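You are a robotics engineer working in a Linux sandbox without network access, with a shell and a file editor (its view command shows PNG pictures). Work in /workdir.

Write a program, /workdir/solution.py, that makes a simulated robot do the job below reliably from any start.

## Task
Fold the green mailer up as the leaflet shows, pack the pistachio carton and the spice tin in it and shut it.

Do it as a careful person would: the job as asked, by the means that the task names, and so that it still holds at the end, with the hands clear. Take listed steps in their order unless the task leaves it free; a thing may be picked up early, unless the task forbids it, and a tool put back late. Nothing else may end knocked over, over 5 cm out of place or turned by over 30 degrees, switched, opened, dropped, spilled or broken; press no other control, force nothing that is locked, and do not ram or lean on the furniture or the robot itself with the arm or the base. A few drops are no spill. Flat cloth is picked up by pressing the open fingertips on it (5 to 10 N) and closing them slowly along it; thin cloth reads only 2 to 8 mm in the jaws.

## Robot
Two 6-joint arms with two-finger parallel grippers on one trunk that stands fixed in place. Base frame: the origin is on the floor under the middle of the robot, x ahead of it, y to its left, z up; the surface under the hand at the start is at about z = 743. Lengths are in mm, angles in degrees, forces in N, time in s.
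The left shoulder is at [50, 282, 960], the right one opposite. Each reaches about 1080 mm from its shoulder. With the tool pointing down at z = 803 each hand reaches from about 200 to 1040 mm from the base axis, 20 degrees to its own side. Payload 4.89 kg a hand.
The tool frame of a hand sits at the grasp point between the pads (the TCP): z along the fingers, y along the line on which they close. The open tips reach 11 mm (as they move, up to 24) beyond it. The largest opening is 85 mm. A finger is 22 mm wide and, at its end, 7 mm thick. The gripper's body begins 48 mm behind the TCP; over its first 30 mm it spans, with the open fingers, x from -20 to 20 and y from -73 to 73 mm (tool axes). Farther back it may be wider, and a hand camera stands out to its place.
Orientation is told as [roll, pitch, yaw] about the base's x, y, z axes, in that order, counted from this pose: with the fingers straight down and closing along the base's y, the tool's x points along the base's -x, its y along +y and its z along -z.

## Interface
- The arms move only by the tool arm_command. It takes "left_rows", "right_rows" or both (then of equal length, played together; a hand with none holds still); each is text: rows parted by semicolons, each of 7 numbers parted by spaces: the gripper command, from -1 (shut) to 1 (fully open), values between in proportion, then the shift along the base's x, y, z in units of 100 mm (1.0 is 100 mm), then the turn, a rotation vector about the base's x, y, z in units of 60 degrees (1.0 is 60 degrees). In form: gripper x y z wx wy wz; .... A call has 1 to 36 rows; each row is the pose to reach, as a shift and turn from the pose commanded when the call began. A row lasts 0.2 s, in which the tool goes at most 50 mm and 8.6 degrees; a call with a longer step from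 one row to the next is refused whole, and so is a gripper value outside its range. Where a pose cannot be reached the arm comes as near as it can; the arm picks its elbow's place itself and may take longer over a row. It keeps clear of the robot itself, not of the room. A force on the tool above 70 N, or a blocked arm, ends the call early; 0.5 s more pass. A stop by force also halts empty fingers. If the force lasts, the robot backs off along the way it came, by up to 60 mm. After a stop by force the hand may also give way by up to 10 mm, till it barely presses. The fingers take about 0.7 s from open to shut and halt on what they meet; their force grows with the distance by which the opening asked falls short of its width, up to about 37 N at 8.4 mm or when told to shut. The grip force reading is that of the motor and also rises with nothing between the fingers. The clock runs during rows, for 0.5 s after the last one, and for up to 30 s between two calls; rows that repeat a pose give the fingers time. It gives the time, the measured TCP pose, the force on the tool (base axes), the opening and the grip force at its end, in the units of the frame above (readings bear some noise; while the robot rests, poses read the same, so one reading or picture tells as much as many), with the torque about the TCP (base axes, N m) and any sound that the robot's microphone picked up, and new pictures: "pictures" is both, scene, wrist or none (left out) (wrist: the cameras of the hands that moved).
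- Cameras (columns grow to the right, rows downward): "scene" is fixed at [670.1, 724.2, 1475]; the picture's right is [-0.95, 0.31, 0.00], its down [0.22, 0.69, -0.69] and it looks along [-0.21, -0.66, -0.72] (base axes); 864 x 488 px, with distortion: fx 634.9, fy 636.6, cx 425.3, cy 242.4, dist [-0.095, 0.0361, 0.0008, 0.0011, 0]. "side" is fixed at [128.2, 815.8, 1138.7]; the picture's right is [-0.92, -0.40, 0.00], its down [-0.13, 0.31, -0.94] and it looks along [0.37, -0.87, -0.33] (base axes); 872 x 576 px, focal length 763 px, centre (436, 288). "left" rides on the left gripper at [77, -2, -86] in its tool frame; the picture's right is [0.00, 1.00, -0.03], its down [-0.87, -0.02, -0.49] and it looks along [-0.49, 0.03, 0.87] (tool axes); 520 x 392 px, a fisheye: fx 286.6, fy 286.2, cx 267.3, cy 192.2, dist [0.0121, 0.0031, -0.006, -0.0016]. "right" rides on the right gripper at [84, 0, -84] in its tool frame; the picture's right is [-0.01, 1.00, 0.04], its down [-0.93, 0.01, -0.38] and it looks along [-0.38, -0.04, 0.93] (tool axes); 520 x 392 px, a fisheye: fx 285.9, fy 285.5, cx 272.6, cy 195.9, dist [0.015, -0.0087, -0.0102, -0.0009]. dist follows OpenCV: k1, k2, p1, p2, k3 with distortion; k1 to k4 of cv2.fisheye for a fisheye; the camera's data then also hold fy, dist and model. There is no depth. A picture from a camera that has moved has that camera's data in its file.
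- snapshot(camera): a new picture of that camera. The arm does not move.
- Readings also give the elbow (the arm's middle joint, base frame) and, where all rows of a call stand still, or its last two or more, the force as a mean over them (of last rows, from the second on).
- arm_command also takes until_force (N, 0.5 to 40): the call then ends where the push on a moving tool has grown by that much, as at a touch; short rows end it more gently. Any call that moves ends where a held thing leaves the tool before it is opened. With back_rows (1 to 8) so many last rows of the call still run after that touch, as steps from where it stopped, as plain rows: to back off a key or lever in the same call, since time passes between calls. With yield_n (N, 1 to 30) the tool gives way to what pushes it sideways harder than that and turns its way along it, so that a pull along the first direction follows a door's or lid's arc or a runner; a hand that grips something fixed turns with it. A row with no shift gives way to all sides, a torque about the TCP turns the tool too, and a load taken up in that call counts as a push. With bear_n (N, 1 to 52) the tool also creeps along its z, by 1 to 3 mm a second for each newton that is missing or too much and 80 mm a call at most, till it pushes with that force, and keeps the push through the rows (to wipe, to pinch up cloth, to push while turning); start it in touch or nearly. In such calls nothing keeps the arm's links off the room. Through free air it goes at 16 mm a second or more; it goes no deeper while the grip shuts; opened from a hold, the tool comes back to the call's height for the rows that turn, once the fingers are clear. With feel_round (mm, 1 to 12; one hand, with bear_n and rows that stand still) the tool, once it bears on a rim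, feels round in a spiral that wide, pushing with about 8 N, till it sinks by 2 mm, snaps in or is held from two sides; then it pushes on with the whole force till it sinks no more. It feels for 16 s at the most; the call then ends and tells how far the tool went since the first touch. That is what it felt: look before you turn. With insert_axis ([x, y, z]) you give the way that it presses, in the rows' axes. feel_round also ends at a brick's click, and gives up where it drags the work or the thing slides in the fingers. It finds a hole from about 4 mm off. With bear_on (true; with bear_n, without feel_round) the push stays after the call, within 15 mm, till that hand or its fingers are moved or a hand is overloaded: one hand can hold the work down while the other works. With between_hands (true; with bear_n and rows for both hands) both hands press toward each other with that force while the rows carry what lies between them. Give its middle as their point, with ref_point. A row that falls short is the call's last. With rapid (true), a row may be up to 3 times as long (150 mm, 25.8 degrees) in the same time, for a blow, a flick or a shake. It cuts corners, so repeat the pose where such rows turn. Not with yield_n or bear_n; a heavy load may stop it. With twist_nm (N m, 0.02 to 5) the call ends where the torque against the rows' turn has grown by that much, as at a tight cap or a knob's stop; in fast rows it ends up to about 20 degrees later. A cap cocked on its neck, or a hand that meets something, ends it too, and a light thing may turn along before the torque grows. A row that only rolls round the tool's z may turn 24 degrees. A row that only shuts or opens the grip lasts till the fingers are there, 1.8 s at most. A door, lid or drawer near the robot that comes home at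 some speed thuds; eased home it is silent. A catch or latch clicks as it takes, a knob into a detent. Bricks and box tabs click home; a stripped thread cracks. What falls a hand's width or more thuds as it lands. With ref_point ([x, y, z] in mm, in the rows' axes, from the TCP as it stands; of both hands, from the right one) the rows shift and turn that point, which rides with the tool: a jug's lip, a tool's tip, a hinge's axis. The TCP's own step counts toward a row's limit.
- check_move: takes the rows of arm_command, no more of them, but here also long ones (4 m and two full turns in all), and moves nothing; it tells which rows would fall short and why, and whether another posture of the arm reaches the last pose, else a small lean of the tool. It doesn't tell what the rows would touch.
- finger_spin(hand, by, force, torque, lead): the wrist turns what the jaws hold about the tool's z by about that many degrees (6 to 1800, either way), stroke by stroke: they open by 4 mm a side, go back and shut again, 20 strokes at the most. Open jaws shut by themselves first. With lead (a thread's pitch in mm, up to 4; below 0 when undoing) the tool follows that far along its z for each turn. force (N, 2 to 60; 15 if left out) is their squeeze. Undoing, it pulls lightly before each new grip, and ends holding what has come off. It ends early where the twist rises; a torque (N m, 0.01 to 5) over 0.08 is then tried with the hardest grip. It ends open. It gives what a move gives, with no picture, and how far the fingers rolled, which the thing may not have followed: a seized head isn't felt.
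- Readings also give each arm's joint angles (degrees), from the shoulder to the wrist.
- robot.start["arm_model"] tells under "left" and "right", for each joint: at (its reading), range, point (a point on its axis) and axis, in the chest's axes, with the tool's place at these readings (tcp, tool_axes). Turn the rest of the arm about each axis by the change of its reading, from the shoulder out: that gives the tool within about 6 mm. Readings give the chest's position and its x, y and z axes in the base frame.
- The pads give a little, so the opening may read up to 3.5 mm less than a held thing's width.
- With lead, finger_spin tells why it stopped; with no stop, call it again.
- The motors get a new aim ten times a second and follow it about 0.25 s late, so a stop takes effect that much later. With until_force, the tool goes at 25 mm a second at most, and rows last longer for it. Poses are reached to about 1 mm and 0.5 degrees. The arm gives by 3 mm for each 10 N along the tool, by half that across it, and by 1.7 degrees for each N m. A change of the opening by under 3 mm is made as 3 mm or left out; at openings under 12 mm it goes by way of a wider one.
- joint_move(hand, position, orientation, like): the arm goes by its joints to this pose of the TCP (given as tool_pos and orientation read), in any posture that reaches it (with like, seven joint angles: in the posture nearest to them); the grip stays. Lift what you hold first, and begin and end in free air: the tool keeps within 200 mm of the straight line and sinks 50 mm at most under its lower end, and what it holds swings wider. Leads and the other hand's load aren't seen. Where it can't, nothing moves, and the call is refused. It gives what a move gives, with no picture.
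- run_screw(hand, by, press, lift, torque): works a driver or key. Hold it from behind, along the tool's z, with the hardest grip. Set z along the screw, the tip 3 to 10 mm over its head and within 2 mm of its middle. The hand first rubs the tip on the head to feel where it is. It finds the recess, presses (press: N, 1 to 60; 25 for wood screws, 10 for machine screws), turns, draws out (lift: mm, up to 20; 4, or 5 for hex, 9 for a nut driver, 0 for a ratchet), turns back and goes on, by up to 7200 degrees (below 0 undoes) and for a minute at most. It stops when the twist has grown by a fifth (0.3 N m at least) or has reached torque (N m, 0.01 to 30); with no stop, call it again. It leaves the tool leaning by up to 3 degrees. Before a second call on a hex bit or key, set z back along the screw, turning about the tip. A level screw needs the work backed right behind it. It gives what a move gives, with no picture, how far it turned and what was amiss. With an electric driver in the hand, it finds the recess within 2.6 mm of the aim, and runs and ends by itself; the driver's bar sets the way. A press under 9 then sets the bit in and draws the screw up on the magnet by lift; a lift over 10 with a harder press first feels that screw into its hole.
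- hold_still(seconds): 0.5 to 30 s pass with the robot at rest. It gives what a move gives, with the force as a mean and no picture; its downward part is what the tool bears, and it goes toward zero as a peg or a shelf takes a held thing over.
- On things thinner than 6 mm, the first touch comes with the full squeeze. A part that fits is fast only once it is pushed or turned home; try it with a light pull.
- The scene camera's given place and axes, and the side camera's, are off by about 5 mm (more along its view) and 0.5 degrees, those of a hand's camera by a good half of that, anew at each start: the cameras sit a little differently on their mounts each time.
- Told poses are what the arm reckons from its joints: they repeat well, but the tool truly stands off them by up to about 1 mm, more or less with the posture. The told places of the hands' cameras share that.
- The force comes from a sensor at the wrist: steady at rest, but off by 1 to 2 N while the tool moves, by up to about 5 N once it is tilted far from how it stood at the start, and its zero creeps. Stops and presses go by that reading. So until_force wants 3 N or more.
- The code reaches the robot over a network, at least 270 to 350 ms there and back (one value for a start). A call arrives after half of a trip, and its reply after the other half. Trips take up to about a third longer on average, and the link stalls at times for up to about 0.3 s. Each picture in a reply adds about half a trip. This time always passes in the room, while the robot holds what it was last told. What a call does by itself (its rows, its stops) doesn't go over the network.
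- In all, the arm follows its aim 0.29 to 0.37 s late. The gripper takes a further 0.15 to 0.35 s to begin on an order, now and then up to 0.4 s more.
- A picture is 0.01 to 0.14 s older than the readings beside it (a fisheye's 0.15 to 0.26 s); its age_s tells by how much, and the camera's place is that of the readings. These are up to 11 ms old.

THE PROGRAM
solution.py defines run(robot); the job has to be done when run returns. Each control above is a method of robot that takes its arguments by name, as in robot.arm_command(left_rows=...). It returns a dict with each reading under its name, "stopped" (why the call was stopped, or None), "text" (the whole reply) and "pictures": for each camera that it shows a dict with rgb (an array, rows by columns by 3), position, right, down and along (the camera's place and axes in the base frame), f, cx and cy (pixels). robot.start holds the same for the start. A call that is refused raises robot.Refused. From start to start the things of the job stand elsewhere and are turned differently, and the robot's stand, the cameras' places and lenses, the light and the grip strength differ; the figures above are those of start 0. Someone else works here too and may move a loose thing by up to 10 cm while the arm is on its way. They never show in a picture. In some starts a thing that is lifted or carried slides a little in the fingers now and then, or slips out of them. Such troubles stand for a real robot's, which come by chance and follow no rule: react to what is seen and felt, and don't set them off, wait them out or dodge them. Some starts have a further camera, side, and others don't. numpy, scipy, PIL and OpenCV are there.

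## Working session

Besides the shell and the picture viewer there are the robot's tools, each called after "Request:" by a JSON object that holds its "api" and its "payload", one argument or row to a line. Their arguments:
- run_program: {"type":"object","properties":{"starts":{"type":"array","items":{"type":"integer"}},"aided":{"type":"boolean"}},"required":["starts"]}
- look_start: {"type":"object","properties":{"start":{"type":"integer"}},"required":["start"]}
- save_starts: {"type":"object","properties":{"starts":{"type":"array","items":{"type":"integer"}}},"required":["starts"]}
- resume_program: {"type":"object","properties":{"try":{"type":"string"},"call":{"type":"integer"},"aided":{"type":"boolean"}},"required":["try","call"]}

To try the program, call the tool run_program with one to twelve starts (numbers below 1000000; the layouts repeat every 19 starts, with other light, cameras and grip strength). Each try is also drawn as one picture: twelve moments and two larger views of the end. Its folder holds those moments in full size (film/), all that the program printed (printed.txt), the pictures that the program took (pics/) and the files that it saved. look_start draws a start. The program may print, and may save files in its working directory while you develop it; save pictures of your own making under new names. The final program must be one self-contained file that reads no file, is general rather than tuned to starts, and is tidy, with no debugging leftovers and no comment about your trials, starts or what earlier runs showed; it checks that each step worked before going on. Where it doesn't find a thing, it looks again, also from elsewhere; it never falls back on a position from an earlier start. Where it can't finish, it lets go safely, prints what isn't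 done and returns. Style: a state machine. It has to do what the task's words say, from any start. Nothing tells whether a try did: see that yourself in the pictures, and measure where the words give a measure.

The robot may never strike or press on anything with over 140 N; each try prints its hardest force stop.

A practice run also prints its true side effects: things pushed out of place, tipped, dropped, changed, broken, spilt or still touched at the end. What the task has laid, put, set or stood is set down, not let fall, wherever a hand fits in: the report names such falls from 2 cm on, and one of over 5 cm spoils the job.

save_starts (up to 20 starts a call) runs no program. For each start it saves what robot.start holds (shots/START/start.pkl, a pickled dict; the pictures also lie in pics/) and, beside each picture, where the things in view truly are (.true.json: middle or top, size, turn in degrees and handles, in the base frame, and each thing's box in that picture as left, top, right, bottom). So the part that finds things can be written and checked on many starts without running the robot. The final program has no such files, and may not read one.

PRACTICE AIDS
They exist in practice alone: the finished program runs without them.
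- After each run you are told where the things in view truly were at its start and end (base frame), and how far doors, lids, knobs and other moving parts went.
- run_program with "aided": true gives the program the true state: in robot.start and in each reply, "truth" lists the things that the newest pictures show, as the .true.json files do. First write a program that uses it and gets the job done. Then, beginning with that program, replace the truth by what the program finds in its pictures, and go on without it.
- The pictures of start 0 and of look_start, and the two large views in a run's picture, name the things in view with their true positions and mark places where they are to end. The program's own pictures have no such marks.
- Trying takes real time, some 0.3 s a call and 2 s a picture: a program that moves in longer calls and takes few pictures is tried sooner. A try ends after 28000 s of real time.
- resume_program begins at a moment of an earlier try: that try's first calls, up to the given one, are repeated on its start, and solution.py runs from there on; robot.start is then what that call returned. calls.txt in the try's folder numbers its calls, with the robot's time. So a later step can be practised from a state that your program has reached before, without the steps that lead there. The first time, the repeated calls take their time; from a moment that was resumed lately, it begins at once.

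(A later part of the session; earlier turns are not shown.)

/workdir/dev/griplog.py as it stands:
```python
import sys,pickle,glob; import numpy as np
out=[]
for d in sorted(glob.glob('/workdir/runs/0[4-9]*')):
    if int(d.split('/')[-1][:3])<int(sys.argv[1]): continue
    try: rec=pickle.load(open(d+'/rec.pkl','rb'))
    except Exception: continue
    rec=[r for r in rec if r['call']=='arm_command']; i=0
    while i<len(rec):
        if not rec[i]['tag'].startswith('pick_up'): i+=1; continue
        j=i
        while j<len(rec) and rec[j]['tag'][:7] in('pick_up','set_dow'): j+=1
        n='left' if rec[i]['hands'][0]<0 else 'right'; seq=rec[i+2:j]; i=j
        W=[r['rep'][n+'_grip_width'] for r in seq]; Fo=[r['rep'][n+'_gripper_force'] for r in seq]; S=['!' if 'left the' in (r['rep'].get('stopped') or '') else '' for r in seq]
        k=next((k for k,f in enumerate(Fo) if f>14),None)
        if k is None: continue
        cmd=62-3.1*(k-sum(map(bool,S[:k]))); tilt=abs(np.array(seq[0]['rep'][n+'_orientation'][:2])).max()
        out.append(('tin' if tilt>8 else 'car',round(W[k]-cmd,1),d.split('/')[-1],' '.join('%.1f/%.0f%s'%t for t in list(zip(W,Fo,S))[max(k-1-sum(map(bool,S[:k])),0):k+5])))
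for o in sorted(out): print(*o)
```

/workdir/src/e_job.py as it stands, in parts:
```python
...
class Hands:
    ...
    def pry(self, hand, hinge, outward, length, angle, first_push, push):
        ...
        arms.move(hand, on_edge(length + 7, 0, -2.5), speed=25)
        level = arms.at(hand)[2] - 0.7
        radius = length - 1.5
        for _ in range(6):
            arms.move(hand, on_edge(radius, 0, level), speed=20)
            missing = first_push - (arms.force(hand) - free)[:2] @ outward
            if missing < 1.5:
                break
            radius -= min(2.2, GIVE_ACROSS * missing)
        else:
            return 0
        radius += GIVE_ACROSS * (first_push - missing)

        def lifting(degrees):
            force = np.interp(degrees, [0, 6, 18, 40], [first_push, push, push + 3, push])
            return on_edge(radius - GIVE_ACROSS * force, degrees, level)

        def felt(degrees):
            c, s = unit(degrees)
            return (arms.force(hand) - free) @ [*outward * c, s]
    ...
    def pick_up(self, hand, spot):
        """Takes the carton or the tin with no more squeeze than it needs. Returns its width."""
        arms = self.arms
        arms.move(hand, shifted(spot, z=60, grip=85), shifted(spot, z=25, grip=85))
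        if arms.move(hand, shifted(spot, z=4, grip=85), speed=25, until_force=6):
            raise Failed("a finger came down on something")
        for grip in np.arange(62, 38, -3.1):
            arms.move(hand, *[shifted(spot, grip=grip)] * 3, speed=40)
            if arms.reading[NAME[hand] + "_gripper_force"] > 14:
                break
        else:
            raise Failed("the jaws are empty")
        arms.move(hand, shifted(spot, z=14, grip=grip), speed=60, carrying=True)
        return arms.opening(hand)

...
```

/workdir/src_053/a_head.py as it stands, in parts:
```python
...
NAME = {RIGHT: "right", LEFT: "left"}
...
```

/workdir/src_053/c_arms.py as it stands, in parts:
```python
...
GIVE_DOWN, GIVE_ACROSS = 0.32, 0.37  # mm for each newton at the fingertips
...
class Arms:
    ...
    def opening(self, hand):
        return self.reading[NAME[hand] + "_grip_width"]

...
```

```bash
cd /workdir && python3 - <<'E'
import sys; sys.path.insert(0,'dev'); from ed import *
with F('e') as f:
    f.rep("""            if arms.reading[NAME[hand] + "_gripper_force"] > 14:
""","""            # The squeeze is steady only where the opening asked lies well under the width.
            if arms.reading[NAME[hand] + "_gripper_force"] > 14 and arms.opening(hand) > grip + 3:
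""")
E
cat runs/055_start67/log.txt | head -16; python3 dev/prylog.py 55/67 | cut -c1-260; grep -B3 -A6 "came down" runs/055_start70/log.txt
```

```text
@25 find mailer m0.99 err -0.1 -0.1 0.4 y0.1
edge -76.0 162.0
  pista 0.74 at [-357. -113.] err [1. 0.] -1
  spice 0.82 at [240. 152.] err [-4.  3.] -0
  pista 0.74 at [-357. -113.] err [1. 0.] -1
  spice 0.82 at [240. 152.] err [-4.  3.] -0
@38 square blank m0.99 err -0.2 -0.3 0.4 y-0.2
@71 crease walls m0.96 err -0.2 -0.4 0.4 y-0.2 tip=0? F=-1 B=18? Lid=-1?
@71 !! crease walls: the front wall is not creased
@77 crease walls m0.96 err -0.2 -0.5 0.4 y-0.2 tip=0? F=-0 B=17? Lid=-0?
@98 crease walls m0.97 err -0.1 -0.1 0.4 y-0.0 tip=1? F=23(27!) B=17? Lid=0?
@125 fold walls m0.96 err 0.0 0.4 0.4 y-0.0 tip=-0? F=74? B=66? Lid=4? T=-2(2!)
  pista 0.67 at [-340.    7.] err [-1.  5.] -1
  spice 0.78 at [308.  53.] err [-7. 10.] -0
@135 move away m0.98 err 0.0 0.4 0.4 y-0.1
@187 fold ears m0.98 err 0.3 0.3 0.4 y-0.2 F=71? B=67? eFL=83(73!) eBL=69(72!) eFR=76(73!) eBR=66(72!)
/workdir/runs/055_start67
42 L crease_back_: [0° 8.9 F0,0] [0° -0.1 F3,5] [0° 0.1 F1,2] [0° -0.1 F3,0] [0° 0.3 F6,1] [0° 0.1 F8,1] [4° -0.1 F7,-1] [9° 0.1 F10,0] [17° -0.3 F9,0] [26° -0.3 F9,2] [36° 0.6 F10,3] [58° -0.5 F8,7] [18° 15.4 F0,0]
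60 L crease_front: [1° 7.4 F0,1] [1° -1.1 F2,5] [1° -1.0 F0,-0] [1° -0.8 F4,0] [1° -0.7 F6,1] [1° -0.5 F9,2] [1° -0.6 F10,2] [1° -0.6 F10,2]
82 R crease_front: [0° 8.7 F0,1] [0° -0.4 F3,6] [0° -0.4 F5,4] [0° -0.2 F6,2] [0° -0.2 F9,3] [0° -0.2 F12,4] [2° -0.3 F10,-0] [5° -0.3 F11,-1] [10° -0.2 F11,-1] [16° -0.4 F12,-1] [26° -0.4 F12,1] [57° -1.1 F12,10] [27° 2.8 F-0,0]
191 L crease_side: [0° 9.4 F1,0] [0° 0.1 F1,4] [0° 0.2 F7,0] [0° 0.2 F8,0] [3° 0.1 F10,-0] [7° -0.1 F12,0] [14° 0.0 F11,1] [22° -0.4 F12,3] [32° -0.6 F10,3] [71° -1.1 F4,3] [28° 7.5 F0,0]
213 R crease_side: [0° 8.1 F0,0] [0° -0.2 F1,4] [0° -0.2 F7,3] [0° -0.2 F9,3] [2° -0.2 F8,0] [5° -0.2 F11,0] [12° -0.5 F13,1] [21° -0.4 F13,3] [31° -0.8 F12,4] [71° -1.5 F4,5] [29° 5.1 F-0,-0]
@98 fold walls m1.00 err 0.4 -0.3 -0.4 y-0.0 tip=0? F=68? B=66? Lid=3?
  pista 0.70 at [-299.   64.] err [ 0. -0.] 3
  pista 0.82 at [-297.   63.] err [-0. -2.] -1
@105 !! move away: a finger came down on something
@111 move away m1.00 err 0.7 0.1 -0.4 y0.0 oR=-3(0!) tR=3(-0!) iR=4(0!)
  pista 0.72 at [-329.  134.] err [-0.  1.] 2
  spice 0.76 at [374.   7.] err [-2. 12.] 0
@123 move away m0.98 err 0.1 -0.3 -0.4 y-0.3 oR=-3(-0!) tR=3(0!) iR=4(0!)
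@175 fold ears m1.00 err 0.4 -0.3 -0.4 y-0.2 F=72? B=67? eFL=72 eBL=70(74!) eFR=80(73!) eBR=65(71!) oR=-3(0!) tR=3(-0!) iR=4(0!)
@196 raise left side m0.99 err 0.0 0.1 -0.4 y-0.3 B=64? eBL=70(74!) oL=37 iL=22(29!) eFR=80(73!) eBR=65(71!) iR=4(0!)
```

```bash
cd /workdir && python3 - <<'E'
import sys; sys.path.insert(0,'dev'); from ed import *
with F('e') as f:
    f.rep("""            radius -= min(2.2, GIVE_ACROSS * missing)
        else:
            return 0
""","""            radius -= min(2.2, GIVE_ACROSS * missing)
        if missing > 3:
            return 0
""")
E
./full 4
```

```text
(no output)
```

Request:
{"api": "run_program", "payload": {
  "starts": [1,57,62,65,69,71,72,73,74,75],
  "aided": true
}}

```text
start 1: the program ran to its end; ended at 885 s after 401 calls; force stops 0; side effects: none; picture: runs/056_start1/film.png
truly, at the start (base frame, mm): green mailer middle [484.0, 28.0, 751.0], turned -85.0 degrees; pistachio carton middle [472.0, 373.0, 759.0], turned 35.0 degrees; green mailer inside top [488.0, 28.0, 753.0], turned -85.0 degrees; spice tin middle [543.0, -266.0, 758.0], turned -43.0 degrees; green mailer right inner wall middle [499.0, -163.0, 751.0], turned to 0.0 degrees (shut 90.0, open 0.0); green mailer right wall top middle [496.0, -130.0, 751.0], turned to 0.0 degrees (shut 90.0, open 0.0); green mailer right outer wall middle [494.0, -96.0, 751.0], turned to -0.0 degrees (shut 90.0, open 0.0); green mailer right back ear middle [578.0, -80.0, 751.0], turned to 0.0 degrees (shut 90.0, open 0.0); green mailer left lid wing middle [648.0, 145.0, 751.0], turned to 0.0 degrees (shut 90.0, open 0.0); mailer leaflet middle [883.0, 101.0, 882.0], turned -78.0 degrees; green mailer right front ear middle [408.0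, -94.0, 751.0], turned to -0.0 degrees (shut 90.0, open 0.0); green mailer left back ear middle [560.0, 149.0, 751.0], turned to 0.0 degrees (shut 90.0, open 0.0); green mailer right lid wing middle [665.0, -63.0, 751.0], turned to 0.0 degrees (shut 90.0, open 0.0); green mailer left inner wall middle [469.0, 218.0, 751.0], turned to 0.0 degrees (shut 90.0, open 0.0); green mailer back wall middle [571.0, 35.0, 751.0], turned to -0.0 degrees (shut 90.0, open 0.0); green mailer left wall top middle [471.0, 185.0, 751.0], turned to 0.0 degrees (shut 90.0, open 0.0)
truly, at the end (base frame, mm): green mailer middle [589.0, 45.0, 751.0], turned -82.0 degrees; pistachio carton middle [588.0, 62.0, 762.0], turned 9.0 degrees; green mailer inside top [593.0, 46.0, 753.0], turned -82.0 degrees; spice tin middle [621.0, -2.0, 761.0], turned -10.0 degrees; green mailer right wall top middle [602.0, -44.0, 812.0], turned to 91.9 degrees (shut 90.0, open 0.0); green mailer left wall top middle [576.0, 135.0, 812.0], turned to 92.7 degrees (shut 90.0, open 0.0); green mailer right front ear middle [571.0, -49.0, 781.0], turned to 89.5 degrees (shut 90.0, open 0.0); green mailer left front ear middle [545.0, 130.0, 781.0], turned to 89.5 degrees (shut 90.0, open 0.0); green mailer left lid wing middle [578.0, 127.0, 787.0], turned to 89.0 degrees (shut 90.0, open 0.0); green mailer right lid wing middle [602.0, -36.0, 787.0], turned to 89.0 degrees (shut 90.0, open 0.0); green mailer right outer wall middle [603.0, -47.0, 782.0], turned to 89.5 degrees (shut 90.0, open 0.0); green mailer left outer wall middle [576.0, 138.0, 782.0], turned to 89.6 degrees (shut 90.0, open 0.0); green mailer right inner wall middle [602.0, -40.0, 782.0], turned to 87.4 degrees (shut 90.0, open 0.0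); green mailer left inner wall middle [577.0, 131.0, 782.0], turned to 86.7 degrees (shut 90.0, open 0.0); green mailer right back ear middle [633.0, -40.0, 780.0], turned to 89.5 degrees (shut 90.0, open 0.0); green mailer left back ear middle [607.0, 139.0, 780.0], turned to 89.5 degrees (shut 90.0, open 0.0)
truly, parts that move: green mailer right inner wall turns from 90 (shut) to 0 (open) degrees: 0 at the start, 0 to 113.4 on the way, 87.4 at the end; green mailer right wall top turns from 90 (shut) to 0 (open) degrees: 0 at the start, -0.2 to 93.2 on the way, 91.9 at the end; green mailer right outer wall turns from 90 (shut) to 0 (open) degrees: -0 at the start, -0.3 to 90.4 on the way, 89.5 at the end; green mailer right back ear turns from 90 (shut) to 0 (open) degrees: 0 at the start, -1 to 137.8 on the way, 89.5 at the end; green mailer left lid wing turns from 90 (shut) to 0 (open) degrees: 0 at the start, 0 to 93.6 on the way, 89 at the end; green mailer right front ear turns from 90 (shut) to 0 (open) degrees: -0 at the start, -1.8 to 140.2 on the way, 89.5 at the end; green mailer left back ear turns from 90 (shut) to 0 (open) degrees: 0 at the start, -1 to 139.8 on the way, 89.5 at the end; green mailer right lid wing turns from 90 (shut) to 0 (open) degrees: 0 at the start, -0.4 to 94 on the way, 89 at the end

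start 57: the program ran to its end; ended at 909 s after 415 calls; force stops 0; side effects: none; picture: runs/056_start57/film.png
truly, at the start (base frame, mm): green mailer middle [509.0, 5.0, 745.0], turned -52.0 degrees; pistachio carton middle [470.0, 335.0, 752.0], turned -117.0 degrees; green mailer inside top [512.0, 7.0, 746.0], turned -52.0 degrees; spice tin middle [479.0, -304.0, 751.0], turned -77.0 degrees; green mailer left lid wing middle [580.0, 194.0, 745.0], turned to 0.0 degrees (shut 90.0, open 0.0); green mailer tuck flap middle [708.0, 163.0, 745.0], turned to -0.0 degrees (shut 90.0, open 0.0); green mailer lid middle [644.0, 112.0, 745.0], turned to -0.0 degrees (shut 90.0, open 0.0); green mailer right inner wall middle [628.0, -145.0, 745.0], turned to 0.0 degrees (shut 90.0, open 0.0); green mailer left back ear middle [505.0, 148.0, 745.0], turned to 0.0 degrees (shut 90.0, open 0.0); green mailer right wall top middle [607.0, -119.0, 745.0], turned to 0.0 degrees (shut 90.0, open 0.0); green mailer back wall middle [578.0, 59.0, 745.0], turned to -0.0 degrees (shut 90.0, open 0.0); green mailer right front ear middle [514.0, -138.0, 745.0], turned to -0.0 degrees (shut 90.0, open 0.0); green mailer right outer wall middle [586.0, -92.0, 745.0], turned to -0.0 degrees (shut 90.0, open 0.0); green mailer right lid wing middle [710.0, 31.0, 745.0], turned to 0.0 degrees (shut 90.0, open 0.0); press base middle [1000.0, -442.0, 854.0], turned -90.0 degrees; green mailer left wall top middle [411.0, 128.0, 745.0], turned to 0.0 degrees (shut 90.0, open 0.0)
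truly, at the end (base frame, mm): green mailer middle [622.0, 2.0, 745.0], turned -92.0 degrees; pistachio carton middle [627.0, 19.0, 755.0], turned -2.0 degrees; green mailer inside top [626.0, 2.0, 746.0], turned -92.0 degrees; spice tin middle [638.0, -48.0, 754.0], turned -39.0 degrees; green mailer left wall top middle [625.0, 92.0, 806.0], turned to 91.6 degrees (shut 90.0, open 0.0); green mailer right wall top middle [619.0, -88.0, 806.0], turned to 92.2 degrees (shut 90.0, open 0.0); green mailer left front ear middle [593.0, 93.0, 774.0], turned to 89.5 degrees (shut 90.0, open 0.0); green mailer right front ear middle [587.0, -87.0, 774.0], turned to 89.5 degrees (shut 90.0, open 0.0); green mailer left lid wing middle [625.0, 84.0, 781.0], turned to 89.0 degrees (shut 90.0, open 0.0); green mailer left outer wall middle [625.0, 95.0, 776.0], turned to 89.6 degrees (shut 90.0, open 0.0); green mailer right lid wing middle [620.0, -81.0, 781.0], turned to 89.0 degrees (shut 90.0, open 0.0); green mailer right outer wall middle [619.0, -92.0, 776.0], turned to 89.6 degrees (shut 90.0, open 0.0); green mailer left inner wall middle [625.0, 88.0, 776.0], turned to 87.8 degrees (shut 90.0, open 0.0); green mailer right inner wall middle [619.0, -85.0, 776.0], turned to 87.2 degrees (shut 90.0, open 0.0); green mailer left back ear middle [656.0, 91.0, 774.0], turned to 89.5 degrees (shut 90.0, open 0.0); green mailer right back ear middle [650.0, -89.0, 774.0], turned to 89.5 degrees (shut 90.0, open 0.0)
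truly, parts that move: green mailer left lid wing turns from 90 (shut) to 0 (open) degrees: 0 at the start, -0.5 to 93.8 on the way, 89 at the end; green mailer tuck flap turns from 90 (shut) to 0 (open) degrees: -0 at the start, -0 to 120.4 on the way, 88.4 at the end; green mailer lid turns from 90 (shut) to 0 (open) degrees: -0 at the start, -1.3 to 91.2 on the way, 91.2 at the end; green mailer right inner wall turns from 90 (shut) to 0 (open) degrees: 0 at the start, 0 to 110.3 on the way, 87.2 at the end; green mailer left back ear turns from 90 (shut) to 0 (open) degrees: 0 at the start, -1.1 to 137.9 on the way, 89.5 at the end; green mailer right wall top turns from 90 (shut) to 0 (open) degrees: 0 at the start, -0.2 to 93.4 on the way, 92.2 at the end; green mailer back wall turns from 90 (shut) to 0 (open) degrees: -0 at the start, -0 to 135.2 on the way, 91.3 at the end; green mailer right front ear turns from 90 (shut) to 0 (open) degrees: -0 at the start, -2.6 to 140.1 on the way, 89.5 at the end

start 62: the program ran to its end; ended at 891 s after 402 calls; force stops 0; side effects: none; picture: runs/056_start62/film.png
truly, at the start (base frame, mm): green mailer middle [651.0, -68.0, 738.0], turned -60.0 degrees; pistachio carton middle [579.0, 325.0, 745.0], turned -102.0 degrees; green mailer inside top [655.0, -66.0, 739.0], turned -60.0 degrees; spice tin middle [668.0, -313.0, 745.0], turned -85.0 degrees; green mailer front wall middle [576.0, -112.0, 738.0], turned to 0.0 degrees (shut 90.0, open 0.0); green mailer right front ear middle [635.0, -211.0, 738.0], turned to -0.0 degrees (shut 90.0, open 0.0); green mailer left lid wing middle [748.0, 109.0, 738.0], turned to 0.0 degrees (shut 90.0, open 0.0); green mailer left back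 ear middle [667.0, 74.0, 738.0], turned to 0.0 degrees (shut 90.0, open 0.0); green mailer left front ear middle [519.0, -12.0, 738.0], turned to -0.0 degrees (shut 90.0, open 0.0); green mailer right outer wall middle [713.0, -176.0, 738.0], turned to -0.0 degrees (shut 90.0, open 0.0); green mailer right wall top middle [730.0, -205.0, 738.0], turned to 0.0 degrees (shut 90.0, open 0.0); green mailer left inner wall middle [555.0, 97.0, 738.0], turned to 0.0 degrees (shut 90.0, open 0.0); green mailer right inner wall middle [747.0, -234.0, 738.0], turned to 0.0 degrees (shut 90.0, open 0.0); green mailer left wall top middle [572.0, 68.0, 738.0], turned to 0.0 degrees (shut 90.0, open 0.0); green mailer left outer wall middle [589.0, 39.0, 738.0], turned to -0.0 degrees (shut 90.0, open 0.0); green mailer lid middle [800.0, 18.0, 738.0], turned to -0.0 degrees (shut 90.0, open 0.0)
truly, at the end (base frame, mm): green mailer middle [628.0, -6.0, 738.0], turned -81.0 degrees; pistachio carton middle [623.0, 10.0, 748.0], turned 9.0 degrees; green mailer inside top [632.0, -6.0, 739.0], turned -81.0 degrees; spice tin middle [658.0, -52.0, 748.0], turned -46.0 degrees; green mailer left wall top middle [614.0, 83.0, 799.0], turned to 91.8 degrees (shut 90.0, open 0.0); green mailer right wall top middle [642.0, -95.0, 799.0], turned to 92.1 degrees (shut 90.0, open 0.0); green mailer left front ear middle [582.0, 78.0, 768.0], turned to 89.5 degrees (shut 90.0, open 0.0); green mailer right front ear middle [610.0, -100.0, 768.0], turned to 89.5 degrees (shut 90.0, open 0.0); green mailer left lid wing middle [615.0, 75.0, 774.0], turned to 89.0 degrees (shut 90.0, open 0.0); green mailer right lid wing middle [641.0, -87.0, 774.0], turned to 89.0 degrees (shut 90.0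, open 0.0); green mailer left outer wall middle [613.0, 86.0, 769.0], turned to 89.6 degrees (shut 90.0, open 0.0); green mailer right outer wall middle [642.0, -99.0, 769.0], turned to 89.6 degrees (shut 90.0, open 0.0); green mailer left inner wall middle [614.0, 79.0, 769.0], turned to 87.5 degrees (shut 90.0, open 0.0); green mailer right inner wall middle [641.0, -91.0, 769.0], turned to 87.2 degrees (shut 90.0, open 0.0); green mailer left back ear middle [644.0, 88.0, 767.0], turned to 89.5 degrees (shut 90.0, open 0.0); green mailer right back ear middle [672.0, -90.0, 767.0], turned to 89.5 degrees (shut 90.0, open 0.0)
truly, parts that move: green mailer front wall turns from 90 (shut) to 0 (open) degrees: 0 at the start, 0 to 138.8 on the way, 89.2 at the end; green mailer right front ear turns from 90 (shut) to 0 (open) degrees: -0 at the start, -3.4 to 140.9 on the way, 89.5 at the end; green mailer left lid wing turns from 90 (shut) to 0 (open) degrees: 0 at the start, 0 to 93.9 on the way, 89 at the end; green mailer left back ear turns from 90 (shut) to 0 (open) degrees: 0 at the start, -1.2 to 138 on the way, 89.5 at the end; green mailer left front ear turns from 90 (shut) to 0 (open) degrees: -0 at the start, -3.4 to 141 on the way, 89.5 at the end; green mailer right outer wall turns from 90 (shut) to 0 (open) degrees: -0 at the start, -0.1 to 90.5 on the way, 89.6 at the end; green mailer right wall top turns from 90 (shut) to 0 (open) degrees: 0 at the start, -0.2 to 93.3 on the way, 92.1 at the end; green mailer left inner wall turns from 90 (shut) to 0 (open) degrees: 0 at the start, 0 to 110.7 on the way, 87.5 at the end

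start 65: the program ran to its end; ended at 1053 s after 489 calls; force stops 0; side effects: none; picture: runs/056_start65/film.png
truly, at the start (base frame, mm): green mailer middle [722.0, -55.0, 743.0], turned -12.0 degrees; pistachio carton middle [556.0, 238.0, 751.0], turned -77.0 degrees; green mailer inside top [723.0, -51.0, 745.0], turned -12.0 degrees; spice tin middle [821.0, -237.0, 751.0], turned -49.0 degrees; green mailer front wall middle [705.0, -140.0, 743.0], turned to 0.0 degrees (shut 90.0, open 0.0); green mailer left lid wing middle [655.0, 136.0, 743.0], turned to 0.0 degrees (shut 90.0, open 0.0); green mailer left back ear middle [627.0, 52.0, 743.0], turned to 0.0 degrees (shut 90.0, open 0.0); green mailer left front ear middle [592.0, -115.0, 743.0], turned to -0.0 degrees (shut 90.0, open 0.0); green mailer left inner wall middle [535.0, -16.0, 743.0], turned to 0.0 degrees (shut 90.0, open 0.0); green mailer right front ear middle [817.0, -162.0, 743.0], turned to -0.0 degrees (shut 90.0, open 0.0); green mailer left wall top middle [568.0, -23.0, 743.0], turned to 0.0 degrees (shut 90.0, open 0.0); green mailer left outer wall middle [601.0, -30.0, 743.0], turned to -0.0 degrees (shut 90.0, open 0.0); green mailer lid middle [758.0, 114.0, 743.0], turned to -0.0 degrees (shut 90.0, open 0.0); green mailer back wall middle [740.0, 31.0, 743.0], turned to -0.0 degrees (shut 90.0, open 0.0); green mailer tuck flap middle [774.0, 194.0, 743.0], turned to -0.0 degrees (shut 90.0, open 0.0); green mailer right outer wall middle [844.0, -80.0, 743.0], turned to -0.0 degrees (shut 90.0, open 0.0)
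truly, at the end (base frame, mm): green mailer middle [667.0, -42.0, 743.0], turned -78.0 degrees; pistachio carton middle [664.0, -27.0, 754.0], turned -169.0 degrees; green mailer inside top [671.0, -41.0, 745.0], turned -78.0 degrees; spice tin middle [696.0, -86.0, 754.0], turned -30.0 degrees; green mailer right wall top middle [685.0, -131.0, 804.0], turned to 91.5 degrees (shut 90.0, open 0.0); green mailer left wall top middle [649.0, 46.0, 804.0], turned to 91.7 degrees (shut 90.0, open 0.0); green mailer right front ear middle [654.0, -137.0, 773.0], turned to 89.5 degrees (shut 90.0, open 0.0); green mailer left front ear middle [617.0, 40.0, 773.0], turned to 89.5 degrees (shut 90.0, open 0.0); green mailer right lid wing middle [684.0, -123.0, 780.0], turned to 89.0 degrees (shut 90.0, open 0.0); green mailer right outer wall middle [686.0, -134.0, 774.0], turned to 89.5 degrees (shut 90.0, open 0.0); green mailer left lid wing middle [651.0, 39.0, 780.0], turned to 89.0 degrees (shut 90.0, open 0.0); green mailer left outer wall middle [648.0, 49.0, 774.0], turned to 89.6 degrees (shut 90.0, open 0.0); green mailer right inner wall middle [684.0, -127.0, 774.0], turned to 87.9 degrees (shut 90.0, open 0.0); green mailer left inner wall middle [649.0, 42.0, 774.0], turned to 87.7 degrees (shut 90.0, open 0.0); green mailer right back ear middle [715.0, -124.0, 772.0], turned to 89.5 degrees (shut 90.0, open 0.0); green mailer left back ear middle [679.0, 52.0, 772.0], turned to 89.5 degrees (shut 90.0, open 0.0)
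truly, parts that move: green mailer front wall turns from 90 (shut) to 0 (open) degrees: 0 at the start, 0 to 138.4 on the way, 89.3 at the end; green mailer left lid wing turns from 90 (shut) to 0 (open) degrees: 0 at the start, 0 to 94 on the way, 89 at the end; green mailer left back ear turns from 90 (shut) to 0 (open) degrees: 0 at the start, -1.1 to 136.6 on the way, 89.5 at the end; green mailer left front ear turns from 90 (shut) to 0 (open) degrees: -0 at the start, -2.9 to 142.5 on the way, 89.5 at the end; green mailer left inner wall turns from 90 (shut) to 0 (open) degrees: 0 at the start, 0 to 109.2 on the way, 87.7 at the end; green mailer right front ear turns from 90 (shut) to 0 (open) degrees: -0 at the start, -2.9 to 141.3 on the way, 89.5 at the end; green mailer left wall top turns from 90 (shut) to 0 (open) degrees: 0 at the start, -0.2 to 93 on the way, 91.7 at the end; green mailer left outer wall turns from 90 (shut) to 0 (open) degrees: -0 at the start, -0 to 92.6 on the way, 89.6 at the end

start 69: the program ran to its end; ended at 1010 s after 444 calls; force stops 1, the hardest at 70 N; side effects: none; picture: runs/056_start69/film.png
truly, at the start (base frame, mm): green mailer middle [529.0, -172.0, 747.0], turned -106.0 degrees; pistachio carton middle [583.0, 165.0, 754.0], turned -34.0 degrees; green mailer inside top [532.0, -173.0, 749.0], turned -106.0 degrees; spice tin middle [519.0, -479.0, 755.0], turned -88.0 degrees; green mailer right back ear middle [580.0, -306.0, 747.0], turned to 0.0 degrees (shut 90.0, open 0.0); green mailer right lid wing middle [667.0, -319.0, 747.0], turned to 0.0 degrees (shut 90.0, open 0.0); green mailer right inner wall middle [477.0, -356.0, 747.0], turned to 0.0 degrees (shut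 90.0, open 0.0); green mailer right wall top middle [486.0, -324.0, 747.0], turned to 0.0 degrees (shut 90.0, open 0.0); green mailer left inner wall middle [580.0, 12.0, 747.0], turned to 0.0 degrees (shut 90.0, open 0.0); green mailer right outer wall middle [495.0, -291.0, 747.0], turned to -0.0 degrees (shut 90.0, open 0.0); green mailer left wall top middle [571.0, -20.0, 747.0], turned to 0.0 degrees (shut 90.0, open 0.0); green mailer left outer wall middle [562.0, -52.0, 747.0], turned to -0.0 degrees (shut 90.0, open 0.0); green mailer left front ear middle [477.0, -38.0, 747.0], turned to -0.0 degrees (shut 90.0, open 0.0); green mailer back wall middle [613.0, -195.0, 747.0], turned to -0.0 degrees (shut 90.0, open 0.0); green mailer lid middle [695.0, -218.0, 747.0], turned to -0.0 degrees (shut 90.0, open 0.0); green mailer left back ear middle [642.0, -84.0, 747.0], turned to 0.0 degrees (shut 90.0, open 0.0)
truly, at the end (base frame, mm): green mailer middle [613.0, -184.0, 747.0], turned -92.0 degrees; pistachio carton middle [616.0, -167.0, 757.0], turned -1.0 degrees; green mailer inside top [617.0, -184.0, 749.0], turned -92.0 degrees; spice tin middle [629.0, -235.0, 758.0], turned -23.0 degrees; green mailer left wall top middle [616.0, -94.0, 808.0], turned to 91.1 degrees (shut 90.0, open 0.0); green mailer right wall top middle [610.0, -274.0, 808.0], turned to 92.7 degrees (shut 90.0, open 0.0); green mailer right front ear middle [578.0, -273.0, 777.0], turned to 89.5 degrees (shut 90.0, open 0.0); green mailer left front ear middle [585.0, -93.0, 777.0], turned to 89.5 degrees (shut 90.0, open 0.0); green mailer left lid wing middle [617.0, -102.0, 783.0], turned to 89.0 degrees (shut 90.0, open 0.0); green mailer right lid wing middle [611.0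, -266.0, 783.0], turned to 89.0 degrees (shut 90.0, open 0.0); green mailer left outer wall middle [617.0, -90.0, 778.0], turned to 89.5 degrees (shut 90.0, open 0.0); green mailer right outer wall middle [610.0, -277.0, 778.0], turned to 89.6 degrees (shut 90.0, open 0.0); green mailer left inner wall middle [616.0, -98.0, 778.0], turned to 88.2 degrees (shut 90.0, open 0.0); green mailer right inner wall middle [610.0, -270.0, 778.0], turned to 86.6 degrees (shut 90.0, open 0.0); green mailer left back ear middle [647.0, -95.0, 776.0], turned to 89.5 degrees (shut 90.0, open 0.0); green mailer right back ear middle [641.0, -275.0, 776.0], turned to 89.5 degrees (shut 90.0, open 0.0)
truly, parts that move: green mailer right back ear turns from 90 (shut) to 0 (open) degrees: 0 at the start, -1.2 to 138.1 on the way, 89.5 at the end; green mailer right lid wing turns from 90 (shut) to 0 (open) degrees: 0 at the start, -0.3 to 94 on the way, 89 at the end; green mailer right inner wall turns from 90 (shut) to 0 (open) degrees: 0 at the start, 0 to 110.4 on the way, 86.6 at the end; green mailer right wall top turns from 90 (shut) to 0 (open) degrees: 0 at the start, -0.2 to 93.9 on the way, 92.7 at the end; green mailer left inner wall turns from 90 (shut) to 0 (open) degrees: 0 at the start, 0 to 120.7 on the way, 88.2 at the end; green mailer right outer wall turns from 90 (shut) to 0 (open) degrees: -0 at the start, -0.1 to 90.5 on the way, 89.6 at the end; green mailer left wall top turns from 90 (shut) to 0 (open) degrees: 0 at the start, -0.1 to 92.4 on the way, 91.1 at the end; green mailer left outer wall turns from 90 (shut) to 0 (open) degrees: -0 at the start, -0 to 98.1 on the way, 89.5 at the end

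start 71: the program ran to its end; ended at 1108 s after 521 calls; force stops 0; side effects: none; picture: runs/056_start71/film.png
truly, at the start (base frame, mm): green mailer middle [419.0, -257.0, 737.0], turned -55.0 degrees; pistachio carton middle [513.0, 53.0, 745.0], turned -99.0 degrees; green mailer inside top [423.0, -255.0, 739.0], turned -55.0 degrees; spice tin middle [381.0, -501.0, 745.0], turned -107.0 degrees; green mailer left lid wing middle [502.0, -72.0, 737.0], turned to 0.0 degrees (shut 90.0, open 0.0); green mailer right inner wall middle [528.0, -414.0, 737.0], turned to 0.0 degrees (shut 90.0, open 0.0); green mailer tuck flap middle [628.0, -112.0, 737.0], turned to -0.0 degrees (shut 90.0, open 0.0); green mailer lid middle [561.0, -159.0, 737.0], turned to -0.0 degrees (shut 90.0, open 0.0); green mailer right wall top middle [509.0, -387.0, 737.0], turned to 0.0 degrees (shut 90.0, open 0.0); green mailer left back ear middle [424.0, -114.0, 737.0], turned to 0.0 degrees (shut 90.0, open 0.0); green mailer right front ear middle [415.0, -400.0, 737.0], turned to -0.0 degrees (shut 90.0, open 0.0); green mailer right outer wall middle [490.0, -359.0, 737.0], turned to -0.0 degrees (shut 90.0, open 0.0); green mailer back wall middle [491.0, -207.0, 737.0], turned to -0.0 degrees (shut 90.0, open 0.0); green mailer right lid wing middle [621.0, -244.0, 737.0], turned to 0.0 degrees (shut 90.0, open 0.0); green mailer right back ear middle [555.0, -303.0, 737.0], turned to 0.0 degrees (shut 90.0, open 0.0); green mailer left outer wall middle [349.0, -155.0, 737.0], turned to -0.0 degrees (shut 90.0, open 0.0)
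truly, at the end (base frame, mm): green mailer middle [576.0, -162.0, 737.0], turned -93.0 degrees; pistachio carton middle [580.0, -145.0, 748.0], turned -3.0 degrees; green mailer inside top [580.0, -162.0, 739.0], turned -93.0 degrees; spice tin middle [593.0, -214.0, 748.0], turned -6.0 degrees; green mailer left wall top middle [580.0, -72.0, 799.0], turned to 90.1 degrees (shut 90.0, open 0.0); green mailer right wall top middle [572.0, -252.0, 798.0], turned to 92.6 degrees (shut 90.0, open 0.0); green mailer left front ear middle [548.0, -71.0, 767.0], turned to 89.5 degrees (shut 90.0, open 0.0); green mailer right front ear middle [540.0, -251.0, 767.0], turned to 89.5 degrees (shut 90.0, open 0.0); green mailer left lid wing middle [580.0, -80.0, 774.0], turned to 89.0 degrees (shut 90.0, open 0.0); green mailer right lid wing middle [573.0, -245.0, 774.0], turned to 89.0 degrees (shut 90.0, open 0.0); green mailer left outer wall middle [580.0, -69.0, 768.0], turned to 89.5 degrees (shut 90.0, open 0.0); green mailer right outer wall middle [572.0, -256.0, 768.0], turned to 89.6 degrees (shut 90.0, open 0.0); green mailer left inner wall middle [580.0, -76.0, 769.0], turned to 89.2 degrees (shut 90.0, open 0.0); green mailer right inner wall middle [572.0, -248.0, 768.0], turned to 86.7 degrees (shut 90.0, open 0.0); green mailer left back ear middle [611.0, -74.0, 766.0], turned to 89.5 degrees (shut 90.0, open 0.0); green mailer right back ear middle [603.0, -254.0, 766.0], turned to 89.5 degrees (shut 90.0, open 0.0)
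truly, parts that move: green mailer left lid wing turns from 90 (shut) to 0 (open) degrees: 0 at the start, 0 to 94 on the way, 89 at the end; green mailer right inner wall turns from 90 (shut) to 0 (open) degrees: 0 at the start, 0 to 110.7 on the way, 86.7 at the end; green mailer tuck flap turns from 90 (shut) to 0 (open) degrees: -0 at the start, -0 to 123.4 on the way, 88.4 at the end; green mailer lid turns from 90 (shut) to 0 (open) degrees: -0 at the start, -1.7 to 91.2 on the way, 91.2 at the end; green mailer right wall top turns from 90 (shut) to 0 (open) degrees: 0 at the start, -0.2 to 93.9 on the way, 92.6 at the end; green mailer left back ear turns from 90 (shut) to 0 (open) degrees: 0 at the start, -1 to 137.2 on the way, 89.5 at the end; green mailer right front ear turns from 90 (shut) to 0 (open) degrees: -0 at the start, -4 to 140.9 on the way, 89.5 at the end; green mailer right outer wall turns from 90 (shut) to 0 (open) degrees: -0 at the start, -0 to 90.4 on the way, 89.6 at the end

start 72: the program ran to its end; ended at 935 s after 429 calls; force stops 0; side effects: none; picture: runs/056_start72/film.png
truly, at the start (base frame, mm): green mailer middle [570.0, -206.0, 732.0], turned -52.0 degrees; pistachio carton middle [593.0, 144.0, 739.0], turned 97.0 degrees; green mailer inside top [573.0, -204.0, 733.0], turned -52.0 degrees; spice tin middle [492.0, -455.0, 739.0], turned -104.0 degrees; green mailer left lid wing middle [641.0, -17.0, 732.0], turned to 0.0 degrees (shut 90.0, open 0.0); green mailer right front ear middle [573.0, -350.0, 732.0], turned to -0.0 degrees (shut 90.0, open 0.0); green mailer left back ear middle [566.0, -63.0, 732.0], turned to 0.0 degrees (shut 90.0, open 0.0); green mailer lid middle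 [705.0, -100.0, 732.0], turned to -0.0 degrees (shut 90.0, open 0.0); green mailer right inner wall middle [688.0, -356.0, 732.0], turned to 0.0 degrees (shut 90.0, open 0.0); green mailer tuck flap middle [769.0, -49.0, 732.0], turned to -0.0 degrees (shut 90.0, open 0.0); green mailer right wall top middle [667.0, -330.0, 732.0], turned to 0.0 degrees (shut 90.0, open 0.0); green mailer right outer wall middle [646.0, -304.0, 732.0], turned to -0.0 degrees (shut 90.0, open 0.0); green mailer back wall middle [638.0, -152.0, 732.0], turned to -0.0 degrees (shut 90.0, open 0.0); green mailer left outer wall middle [493.0, -109.0, 732.0], turned to -0.0 degrees (shut 90.0, open 0.0); green mailer left wall top middle [472.0, -82.0, 732.0], turned to 0.0 degrees (shut 90.0, open 0.0); green mailer left inner wall middle [451.0, -56.0, 732.0], turned to 0.0 degrees (shut 90.0, open 0.0)
truly, at the end (base frame, mm): green mailer middle [613.0, -182.0, 732.0], turned -92.0 degrees; pistachio carton middle [615.0, -166.0, 742.0], turned 176.0 degrees; green mailer inside top [617.0, -182.0, 733.0], turned -92.0 degrees; spice tin middle [630.0, -234.0, 742.0], turned -96.0 degrees; green mailer right wall top middle [609.0, -272.0, 793.0], turned to 92.9 degrees (shut 90.0, open 0.0); green mailer left wall top middle [617.0, -92.0, 793.0], turned to 91.0 degrees (shut 90.0, open 0.0); green mailer right front ear middle [577.0, -270.0, 762.0], turned to 89.5 degrees (shut 90.0, open 0.0); green mailer right lid wing middle [610.0, -264.0, 768.0], turned to 89.0 degrees (shut 90.0, open 0.0); green mailer left front ear middle [585.0, -90.0, 762.0], turned to 89.5 degrees (shut 90.0, open 0.0); green mailer right outer wall middle [609.0, -275.0, 763.0], turned to 89.6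 degrees (shut 90.0, open 0.0); green mailer left lid wing middle [617.0, -99.0, 768.0], turned to 89.0 degrees (shut 90.0, open 0.0); green mailer left outer wall middle [617.0, -88.0, 763.0], turned to 89.5 degrees (shut 90.0, open 0.0); green mailer right inner wall middle [609.0, -268.0, 763.0], turned to 86.4 degrees (shut 90.0, open 0.0); green mailer left inner wall middle [617.0, -95.0, 763.0], turned to 88.3 degrees (shut 90.0, open 0.0); green mailer right back ear middle [640.0, -273.0, 761.0], turned to 89.5 degrees (shut 90.0, open 0.0); green mailer left back ear middle [648.0, -93.0, 761.0], turned to 89.5 degrees (shut 90.0, open 0.0)
truly, parts that move: green mailer left lid wing turns from 90 (shut) to 0 (open) degrees: 0 at the start, -0.4 to 93.4 on the way, 89 at the end; green mailer right front ear turns from 90 (shut) to 0 (open) degrees: -0 at the start, -3 to 140.9 on the way, 89.5 at the end; green mailer left back ear turns from 90 (shut) to 0 (open) degrees: 0 at the start, -1.1 to 135.7 on the way, 89.5 at the end; green mailer lid turns from 90 (shut) to 0 (open) degrees: -0 at the start, -1.4 to 91.2 on the way, 91.2 at the end; green mailer right inner wall turns from 90 (shut) to 0 (open) degrees: 0 at the start, 0 to 110 on the way, 86.4 at the end; green mailer tuck flap turns from 90 (shut) to 0 (open) degrees: -0 at the start, -0 to 132.3 on the way, 88.4 at the end; green mailer right wall top turns from 90 (shut) to 0 (open) degrees: 0 at the start, -0.2 to 94.1 on the way, 92.9 at the end; green mailer right outer wall turns from 90 (shut) to 0 (open) degrees: -0 at the start, -0.1 to 90.5 on the way, 89.6 at the end

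start 73: the program ran to its end; ended at 972 s after 448 calls; force stops 0; side effects: none; picture: runs/056_start73/film.png
truly, at the start (base frame, mm): green mailer middle [526.0, -151.0, 750.0], turned -119.0 degrees; pistachio carton middle [536.0, 160.0, 757.0], turned -110.0 degrees; green mailer inside top [530.0, -153.0, 752.0], turned -119.0 degrees; spice tin middle [481.0, -438.0, 757.0], turned -84.0 degrees; green mailer right lid wing middle [627.0, -326.0, 750.0], turned to 0.0 degrees (shut 90.0, open 0.0); green mailer left inner wall middle [618.0, 17.0, 750.0], turned to 0.0 degrees (shut 90.0, open 0.0); green mailer left front ear middle [507.0, -9.0, 750.0], turned to -0.0 degrees (shut 90.0, open 0.0); green mailer left wall top middle [602.0, -13.0, 750.0], turned to 0.0 degrees (shut 90.0, open 0.0); green mailer left outer wall middle [586.0, -42.0, 750.0], turned to -0.0 degrees (shut 90.0, open 0.0); green mailer right back ear middle [546.0, -293.0, 750.0], turned to 0.0 degrees (shut 90.0, open 0.0); green mailer tuck flap middle [749.0, -274.0, 750.0], turned to -0.0 degrees (shut 90.0, open 0.0); green mailer lid middle [677.0, -234.0, 750.0], turned to -0.0 degrees (shut 90.0, open 0.0); green mailer left back ear middle [657.0, -92.0, 750.0], turned to 0.0 degrees (shut 90.0, open 0.0); green mailer front wall middle [450.0, -109.0, 750.0], turned to 0.0 degrees (shut 90.0, open 0.0); green mailer right inner wall middle [434.0, -318.0, 750.0], turned to 0.0 degrees (shut 90.0, open 0.0); green mailer right wall top middle [450.0, -289.0, 750.0], turned to 0.0 degrees (shut 90.0, open 0.0)
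truly, at the end (base frame, mm): green mailer middle [613.0, -174.0, 750.0], turned -93.0 degrees; pistachio carton middle [616.0, -157.0, 760.0], turned -3.0 degrees; green mailer inside top [617.0, -174.0, 752.0], turned -93.0 degrees; spice tin middle [631.0, -221.0, 760.0], turned -85.0 degrees; green mailer right wall top middle [609.0, -264.0, 811.0], turned to 92.7 degrees (shut 90.0, open 0.0); green mailer left wall top middle [618.0, -84.0, 811.0], turned to 91.9 degrees (shut 90.0, open 0.0); green mailer right front ear middle [577.0, -263.0, 780.0], turned to 89.5 degrees (shut 90.0, open 0.0); green mailer left front ear middle [586.0, -83.0, 780.0], turned to 89.5 degrees (shut 90.0, open 0.0); green mailer right lid wing middle [610.0, -257.0, 786.0], turned to 89.0 degrees (shut 90.0, open 0.0); green mailer right outer wall middle [609.0, -268.0, 781.0], turned to 89.6 degrees (shut 90.0, open 0.0); green mailer left lid wing middle [618.0, -92.0, 786.0], turned to 89.0 degrees (shut 90.0, open 0.0); green mailer left outer wall middle [618.0, -81.0, 781.0], turned to 89.5 degrees (shut 90.0, open 0.0); green mailer right inner wall middle [609.0, -261.0, 781.0], turned to 86.6 degrees (shut 90.0, open 0.0); green mailer left inner wall middle [618.0, -88.0, 781.0], turned to 87.4 degrees (shut 90.0, open 0.0); green mailer right back ear middle [640.0, -266.0, 779.0], turned to 89.5 degrees (shut 90.0, open 0.0); green mailer left back ear middle [649.0, -86.0, 779.0], turned to 89.5 degrees (shut 90.0, open 0.0)
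truly, parts that move: green mailer right lid wing turns from 90 (shut) to 0 (open) degrees: 0 at the start, -0.6 to 94.2 on the way, 89 at the end; green mailer left inner wall turns from 90 (shut) to 0 (open) degrees: 0 at the start, 0 to 113.8 on the way, 87.4 at the end; green mailer left front ear turns from 90 (shut) to 0 (open) degrees: -0 at the start, -3.6 to 141 on the way, 89.5 at the end; green mailer left wall top turns from 90 (shut) to 0 (open) degrees: 0 at the start, -0.1 to 93.1 on the way, 91.9 at the end; green mailer left outer wall turns from 90 (shut) to 0 (open) degrees: -0 at the start, -0 to 92.4 on the way, 89.5 at the end; green mailer right back ear turns from 90 (shut) to 0 (open) degrees: 0 at the start, -1.2 to 140.1 on the way, 89.5 at the end; green mailer tuck flap turns from 90 (shut) to 0 (open) degrees: -0 at the start, -0 to 120 on the way, 88.4 at the end; green mailer lid turns from 90 (shut) to 0 (open) degrees: -0 at the start, -1.6 to 91.2 on the way, 91.2 at the end

start 74: the program ran to its end; ended at 979 s after 424 calls; force stops 0; side effects: none; picture: runs/056_start74/film.png
truly, at the start (base frame, mm): green mailer middle [474.0, -129.0, 735.0], turned -111.0 degrees; pistachio carton middle [567.0, 176.0, 741.0], turned 74.0 degrees; green mailer inside top [478.0, -130.0, 736.0], turned -111.0 degrees; spice tin middle [457.0, -425.0, 742.0], turned -116.0 degrees; green mailer left inner wall middle [544.0, 49.0, 735.0], turned to 0.0 degrees (shut 90.0, open 0.0); green mailer left wall top middle [532.0, 18.0, 735.0], turned to 0.0 degrees (shut 90.0, open 0.0); green mailer left back ear middle [596.0, -53.0, 735.0], turned to 0.0 degrees (shut 90.0, open 0.0); green mailer left outer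 wall middle [519.0, -13.0, 735.0], turned to -0.0 degrees (shut 90.0, open 0.0); green mailer left lid wing middle [673.0, -95.0, 735.0], turned to 0.0 degrees (shut 90.0, open 0.0); green mailer left front ear middle [436.0, 10.0, 735.0], turned to -0.0 degrees (shut 90.0, open 0.0); green mailer back wall middle [555.0, -160.0, 735.0], turned to -0.0 degrees (shut 90.0, open 0.0); green mailer lid middle [635.0, -192.0, 735.0], turned to -0.0 degrees (shut 90.0, open 0.0); green mailer right lid wing middle [597.0, -289.0, 735.0], turned to 0.0 degrees (shut 90.0, open 0.0); green mailer tuck flap middle [711.0, -221.0, 735.0], turned to -0.0 degrees (shut 90.0, open 0.0); green mailer front wall middle [393.0, -97.0, 735.0], turned to 0.0 degrees (shut 90.0, open 0.0); mailer leaflet middle [897.0, -196.0, 866.0], turned -81.0 degrees
truly, at the end (base frame, mm): green mailer middle [614.0, -157.0, 735.0], turned -93.0 degrees; pistachio carton middle [621.0, -141.0, 744.0], turned 176.0 degrees; green mailer inside top [618.0, -157.0, 736.0], turned -93.0 degrees; spice tin middle [632.0, -203.0, 745.0], turned -96.0 degrees; green mailer right wall top middle [609.0, -247.0, 796.0], turned to 92.4 degrees (shut 90.0, open 0.0); green mailer left wall top middle [619.0, -67.0, 796.0], turned to 92.7 degrees (shut 90.0, open 0.0); green mailer right front ear middle [577.0, -246.0, 764.0], turned to 89.5 degrees (shut 90.0, open 0.0); green mailer left front ear middle [587.0, -66.0, 764.0], turned to 89.5 degrees (shut 90.0, open 0.0); green mailer right lid wing middle [610.0, -240.0, 771.0], turned to 89.0 degrees (shut 90.0, open 0.0); green mailer right outer wall middle [609.0, -251.0, 765.0], turned to 89.6 degrees (shut 90.0, open 0.0); green mailer left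 lid wing middle [619.0, -75.0, 771.0], turned to 89.0 degrees (shut 90.0, open 0.0); green mailer left outer wall middle [619.0, -64.0, 765.0], turned to 89.6 degrees (shut 90.0, open 0.0); green mailer right inner wall middle [609.0, -243.0, 765.0], turned to 86.9 degrees (shut 90.0, open 0.0); green mailer left inner wall middle [618.0, -71.0, 765.0], turned to 86.6 degrees (shut 90.0, open 0.0); green mailer right back ear middle [640.0, -249.0, 763.0], turned to 89.5 degrees (shut 90.0, open 0.0); green mailer left back ear middle [649.0, -69.0, 763.0], turned to 89.5 degrees (shut 90.0, open 0.0)
truly, parts that move: green mailer left inner wall turns from 90 (shut) to 0 (open) degrees: 0 at the start, 0 to 110.2 on the way, 86.6 at the end; green mailer left wall top turns from 90 (shut) to 0 (open) degrees: 0 at the start, -0.1 to 93.9 on the way, 92.7 at the end; green mailer left back ear turns from 90 (shut) to 0 (open) degrees: 0 at the start, -1.2 to 137.4 on the way, 89.5 at the end; green mailer left outer wall turns from 90 (shut) to 0 (open) degrees: -0 at the start, -0 to 92.3 on the way, 89.6 at the end; green mailer left lid wing turns from 90 (shut) to 0 (open) degrees: 0 at the start, -0.1 to 94 on the way, 89 at the end; green mailer left front ear turns from 90 (shut) to 0 (open) degrees: -0 at the start, -3.5 to 142.4 on the way, 89.5 at the end; green mailer back wall turns from 90 (shut) to 0 (open) degrees: -0 at the start, -0 to 135.3 on the way, 91.3 at the end; green mailer lid turns from 90 (shut) to 0 (open) degrees: -0 at the start, -1.2 to 91.2 on the way, 91.2 at the end

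start 75: the program ran to its end; ended at 960 s after 467 calls; force stops 0; side effects: none; picture: runs/056_start75/film.png
truly, at the start (base frame, mm): green mailer middle [559.0, -179.0, 750.0], turned -49.0 degrees; pistachio carton middle [595.0, 188.0, 757.0], turned -132.0 degrees; green mailer inside top [562.0, -177.0, 751.0], turned -49.0 degrees; spice tin middle [558.0, -390.0, 757.0], turned -99.0 degrees; green mailer left lid wing middle [622.0, 13.0, 750.0], turned to 0.0 degrees (shut 90.0, open 0.0); green mailer tuck flap middle [752.0, -13.0, 750.0], turned to -0.0 degrees (shut 90.0, open 0.0); green mailer lid middle [690.0, -66.0, 750.0], turned to -0.0 degrees (shut 90.0, open 0.0); green mailer left back ear middle [549.0, -36.0, 750.0], turned to 0.0 degrees (shut 90.0, open 0.0); green mailer right front ear middle [570.0, -322.0, 750.0], turned to -0.0 degrees (shut 90.0, open 0.0); green mailer right wall top middle [662.0, -299.0, 750.0], turned to 0.0 degrees (shut 90.0, open 0.0); green mailer back wall middle [625.0, -122.0, 750.0], turned to -0.0 degrees (shut 90.0, open 0.0); green mailer right inner wall middle [684.0, -324.0, 750.0], turned to 0.0 degrees (shut 90.0, open 0.0); green mailer right outer wall middle [640.0, -273.0, 750.0], turned to -0.0 degrees (shut 90.0, open 0.0); green mailer front wall middle [494.0, -236.0, 750.0], turned to 0.0 degrees (shut 90.0, open 0.0); green mailer right lid wing middle [759.0, -145.0, 750.0], turned to 0.0 degrees (shut 90.0, open 0.0); green mailer left wall top middle [456.0, -60.0, 750.0], turned to 0.0 degrees (shut 90.0, open 0.0)
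truly, at the end (base frame, mm): green mailer middle [614.0, -123.0, 750.0], turned -90.0 degrees; pistachio carton middle [615.0, -106.0, 760.0], turned 1.0 degrees; green mailer inside top [618.0, -123.0, 751.0], turned -90.0 degrees; spice tin middle [634.0, -169.0, 760.0], turned -81.0 degrees; green mailer left wall top middle [614.0, -33.0, 811.0], turned to 92.3 degrees (shut 90.0, open 0.0); green mailer right wall top middle [615.0, -213.0, 811.0], turned to 92.6 degrees (shut 90.0, open 0.0); green mailer left front ear middle [582.0, -33.0, 779.0], turned to 89.5 degrees (shut 90.0, open 0.0); green mailer right front ear middle [583.0, -213.0, 779.0], turned to 89.5 degrees (shut 90.0, open 0.0); green mailer left lid wing middle [615.0, -40.0, 786.0], turned to 89.0 degrees (shut 90.0, open 0.0); green mailer left outer wall middle [614.0, -29.0, 780.0], turned to 89.6 degrees (shut 90.0, open 0.0); green mailer right lid wing middle [616.0, -205.0, 786.0], turned to 89.0 degrees (shut 90.0, open 0.0); green mailer right outer wall middle [615.0, -216.0, 780.0], turned to 89.6 degrees (shut 90.0, open 0.0); green mailer left inner wall middle [614.0, -36.0, 780.0], turned to 87.0 degrees (shut 90.0, open 0.0); green mailer right inner wall middle [615.0, -209.0, 780.0], turned to 86.7 degrees (shut 90.0, open 0.0); green mailer left back ear middle [645.0, -32.0, 778.0], turned to 89.5 degrees (shut 90.0, open 0.0); green mailer right back ear middle [646.0, -213.0, 778.0], turned to 89.5 degrees (shut 90.0, open 0.0)
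truly, parts that move: green mailer left lid wing turns from 90 (shut) to 0 (open) degrees: 0 at the start, -0.6 to 93.3 on the way, 89 at the end; green mailer tuck flap turns from 90 (shut) to 0 (open) degrees: -0 at the start, -0 to 119.1 on the way, 88.4 at the end; green mailer lid turns from 90 (shut) to 0 (open) degrees: -0 at the start, -1.9 to 91.2 on the way, 91.2 at the end; green mailer left back ear turns from 90 (shut) to 0 (open) degrees: 0 at the start, -1.1 to 138 on the way, 89.5 at the end; green mailer right front ear turns from 90 (shut) to 0 (open) degrees: -0 at the start, -3 to 141.3 on the way, 89.5 at the end; green mailer right wall top turns from 90 (shut) to 0 (open) degrees: 0 at the start, -0.2 to 93.8 on the way, 92.6 at the end; green mailer back wall turns from 90 (shut) to 0 (open) degrees: -0 at the start, -0 to 135.2 on the way, 91.3 at the end; green mailer right inner wall turns from 90 (shut) to 0 (open) degrees: 0 at the start, 0 to 111.2 on the way, 86.7 at the end
```

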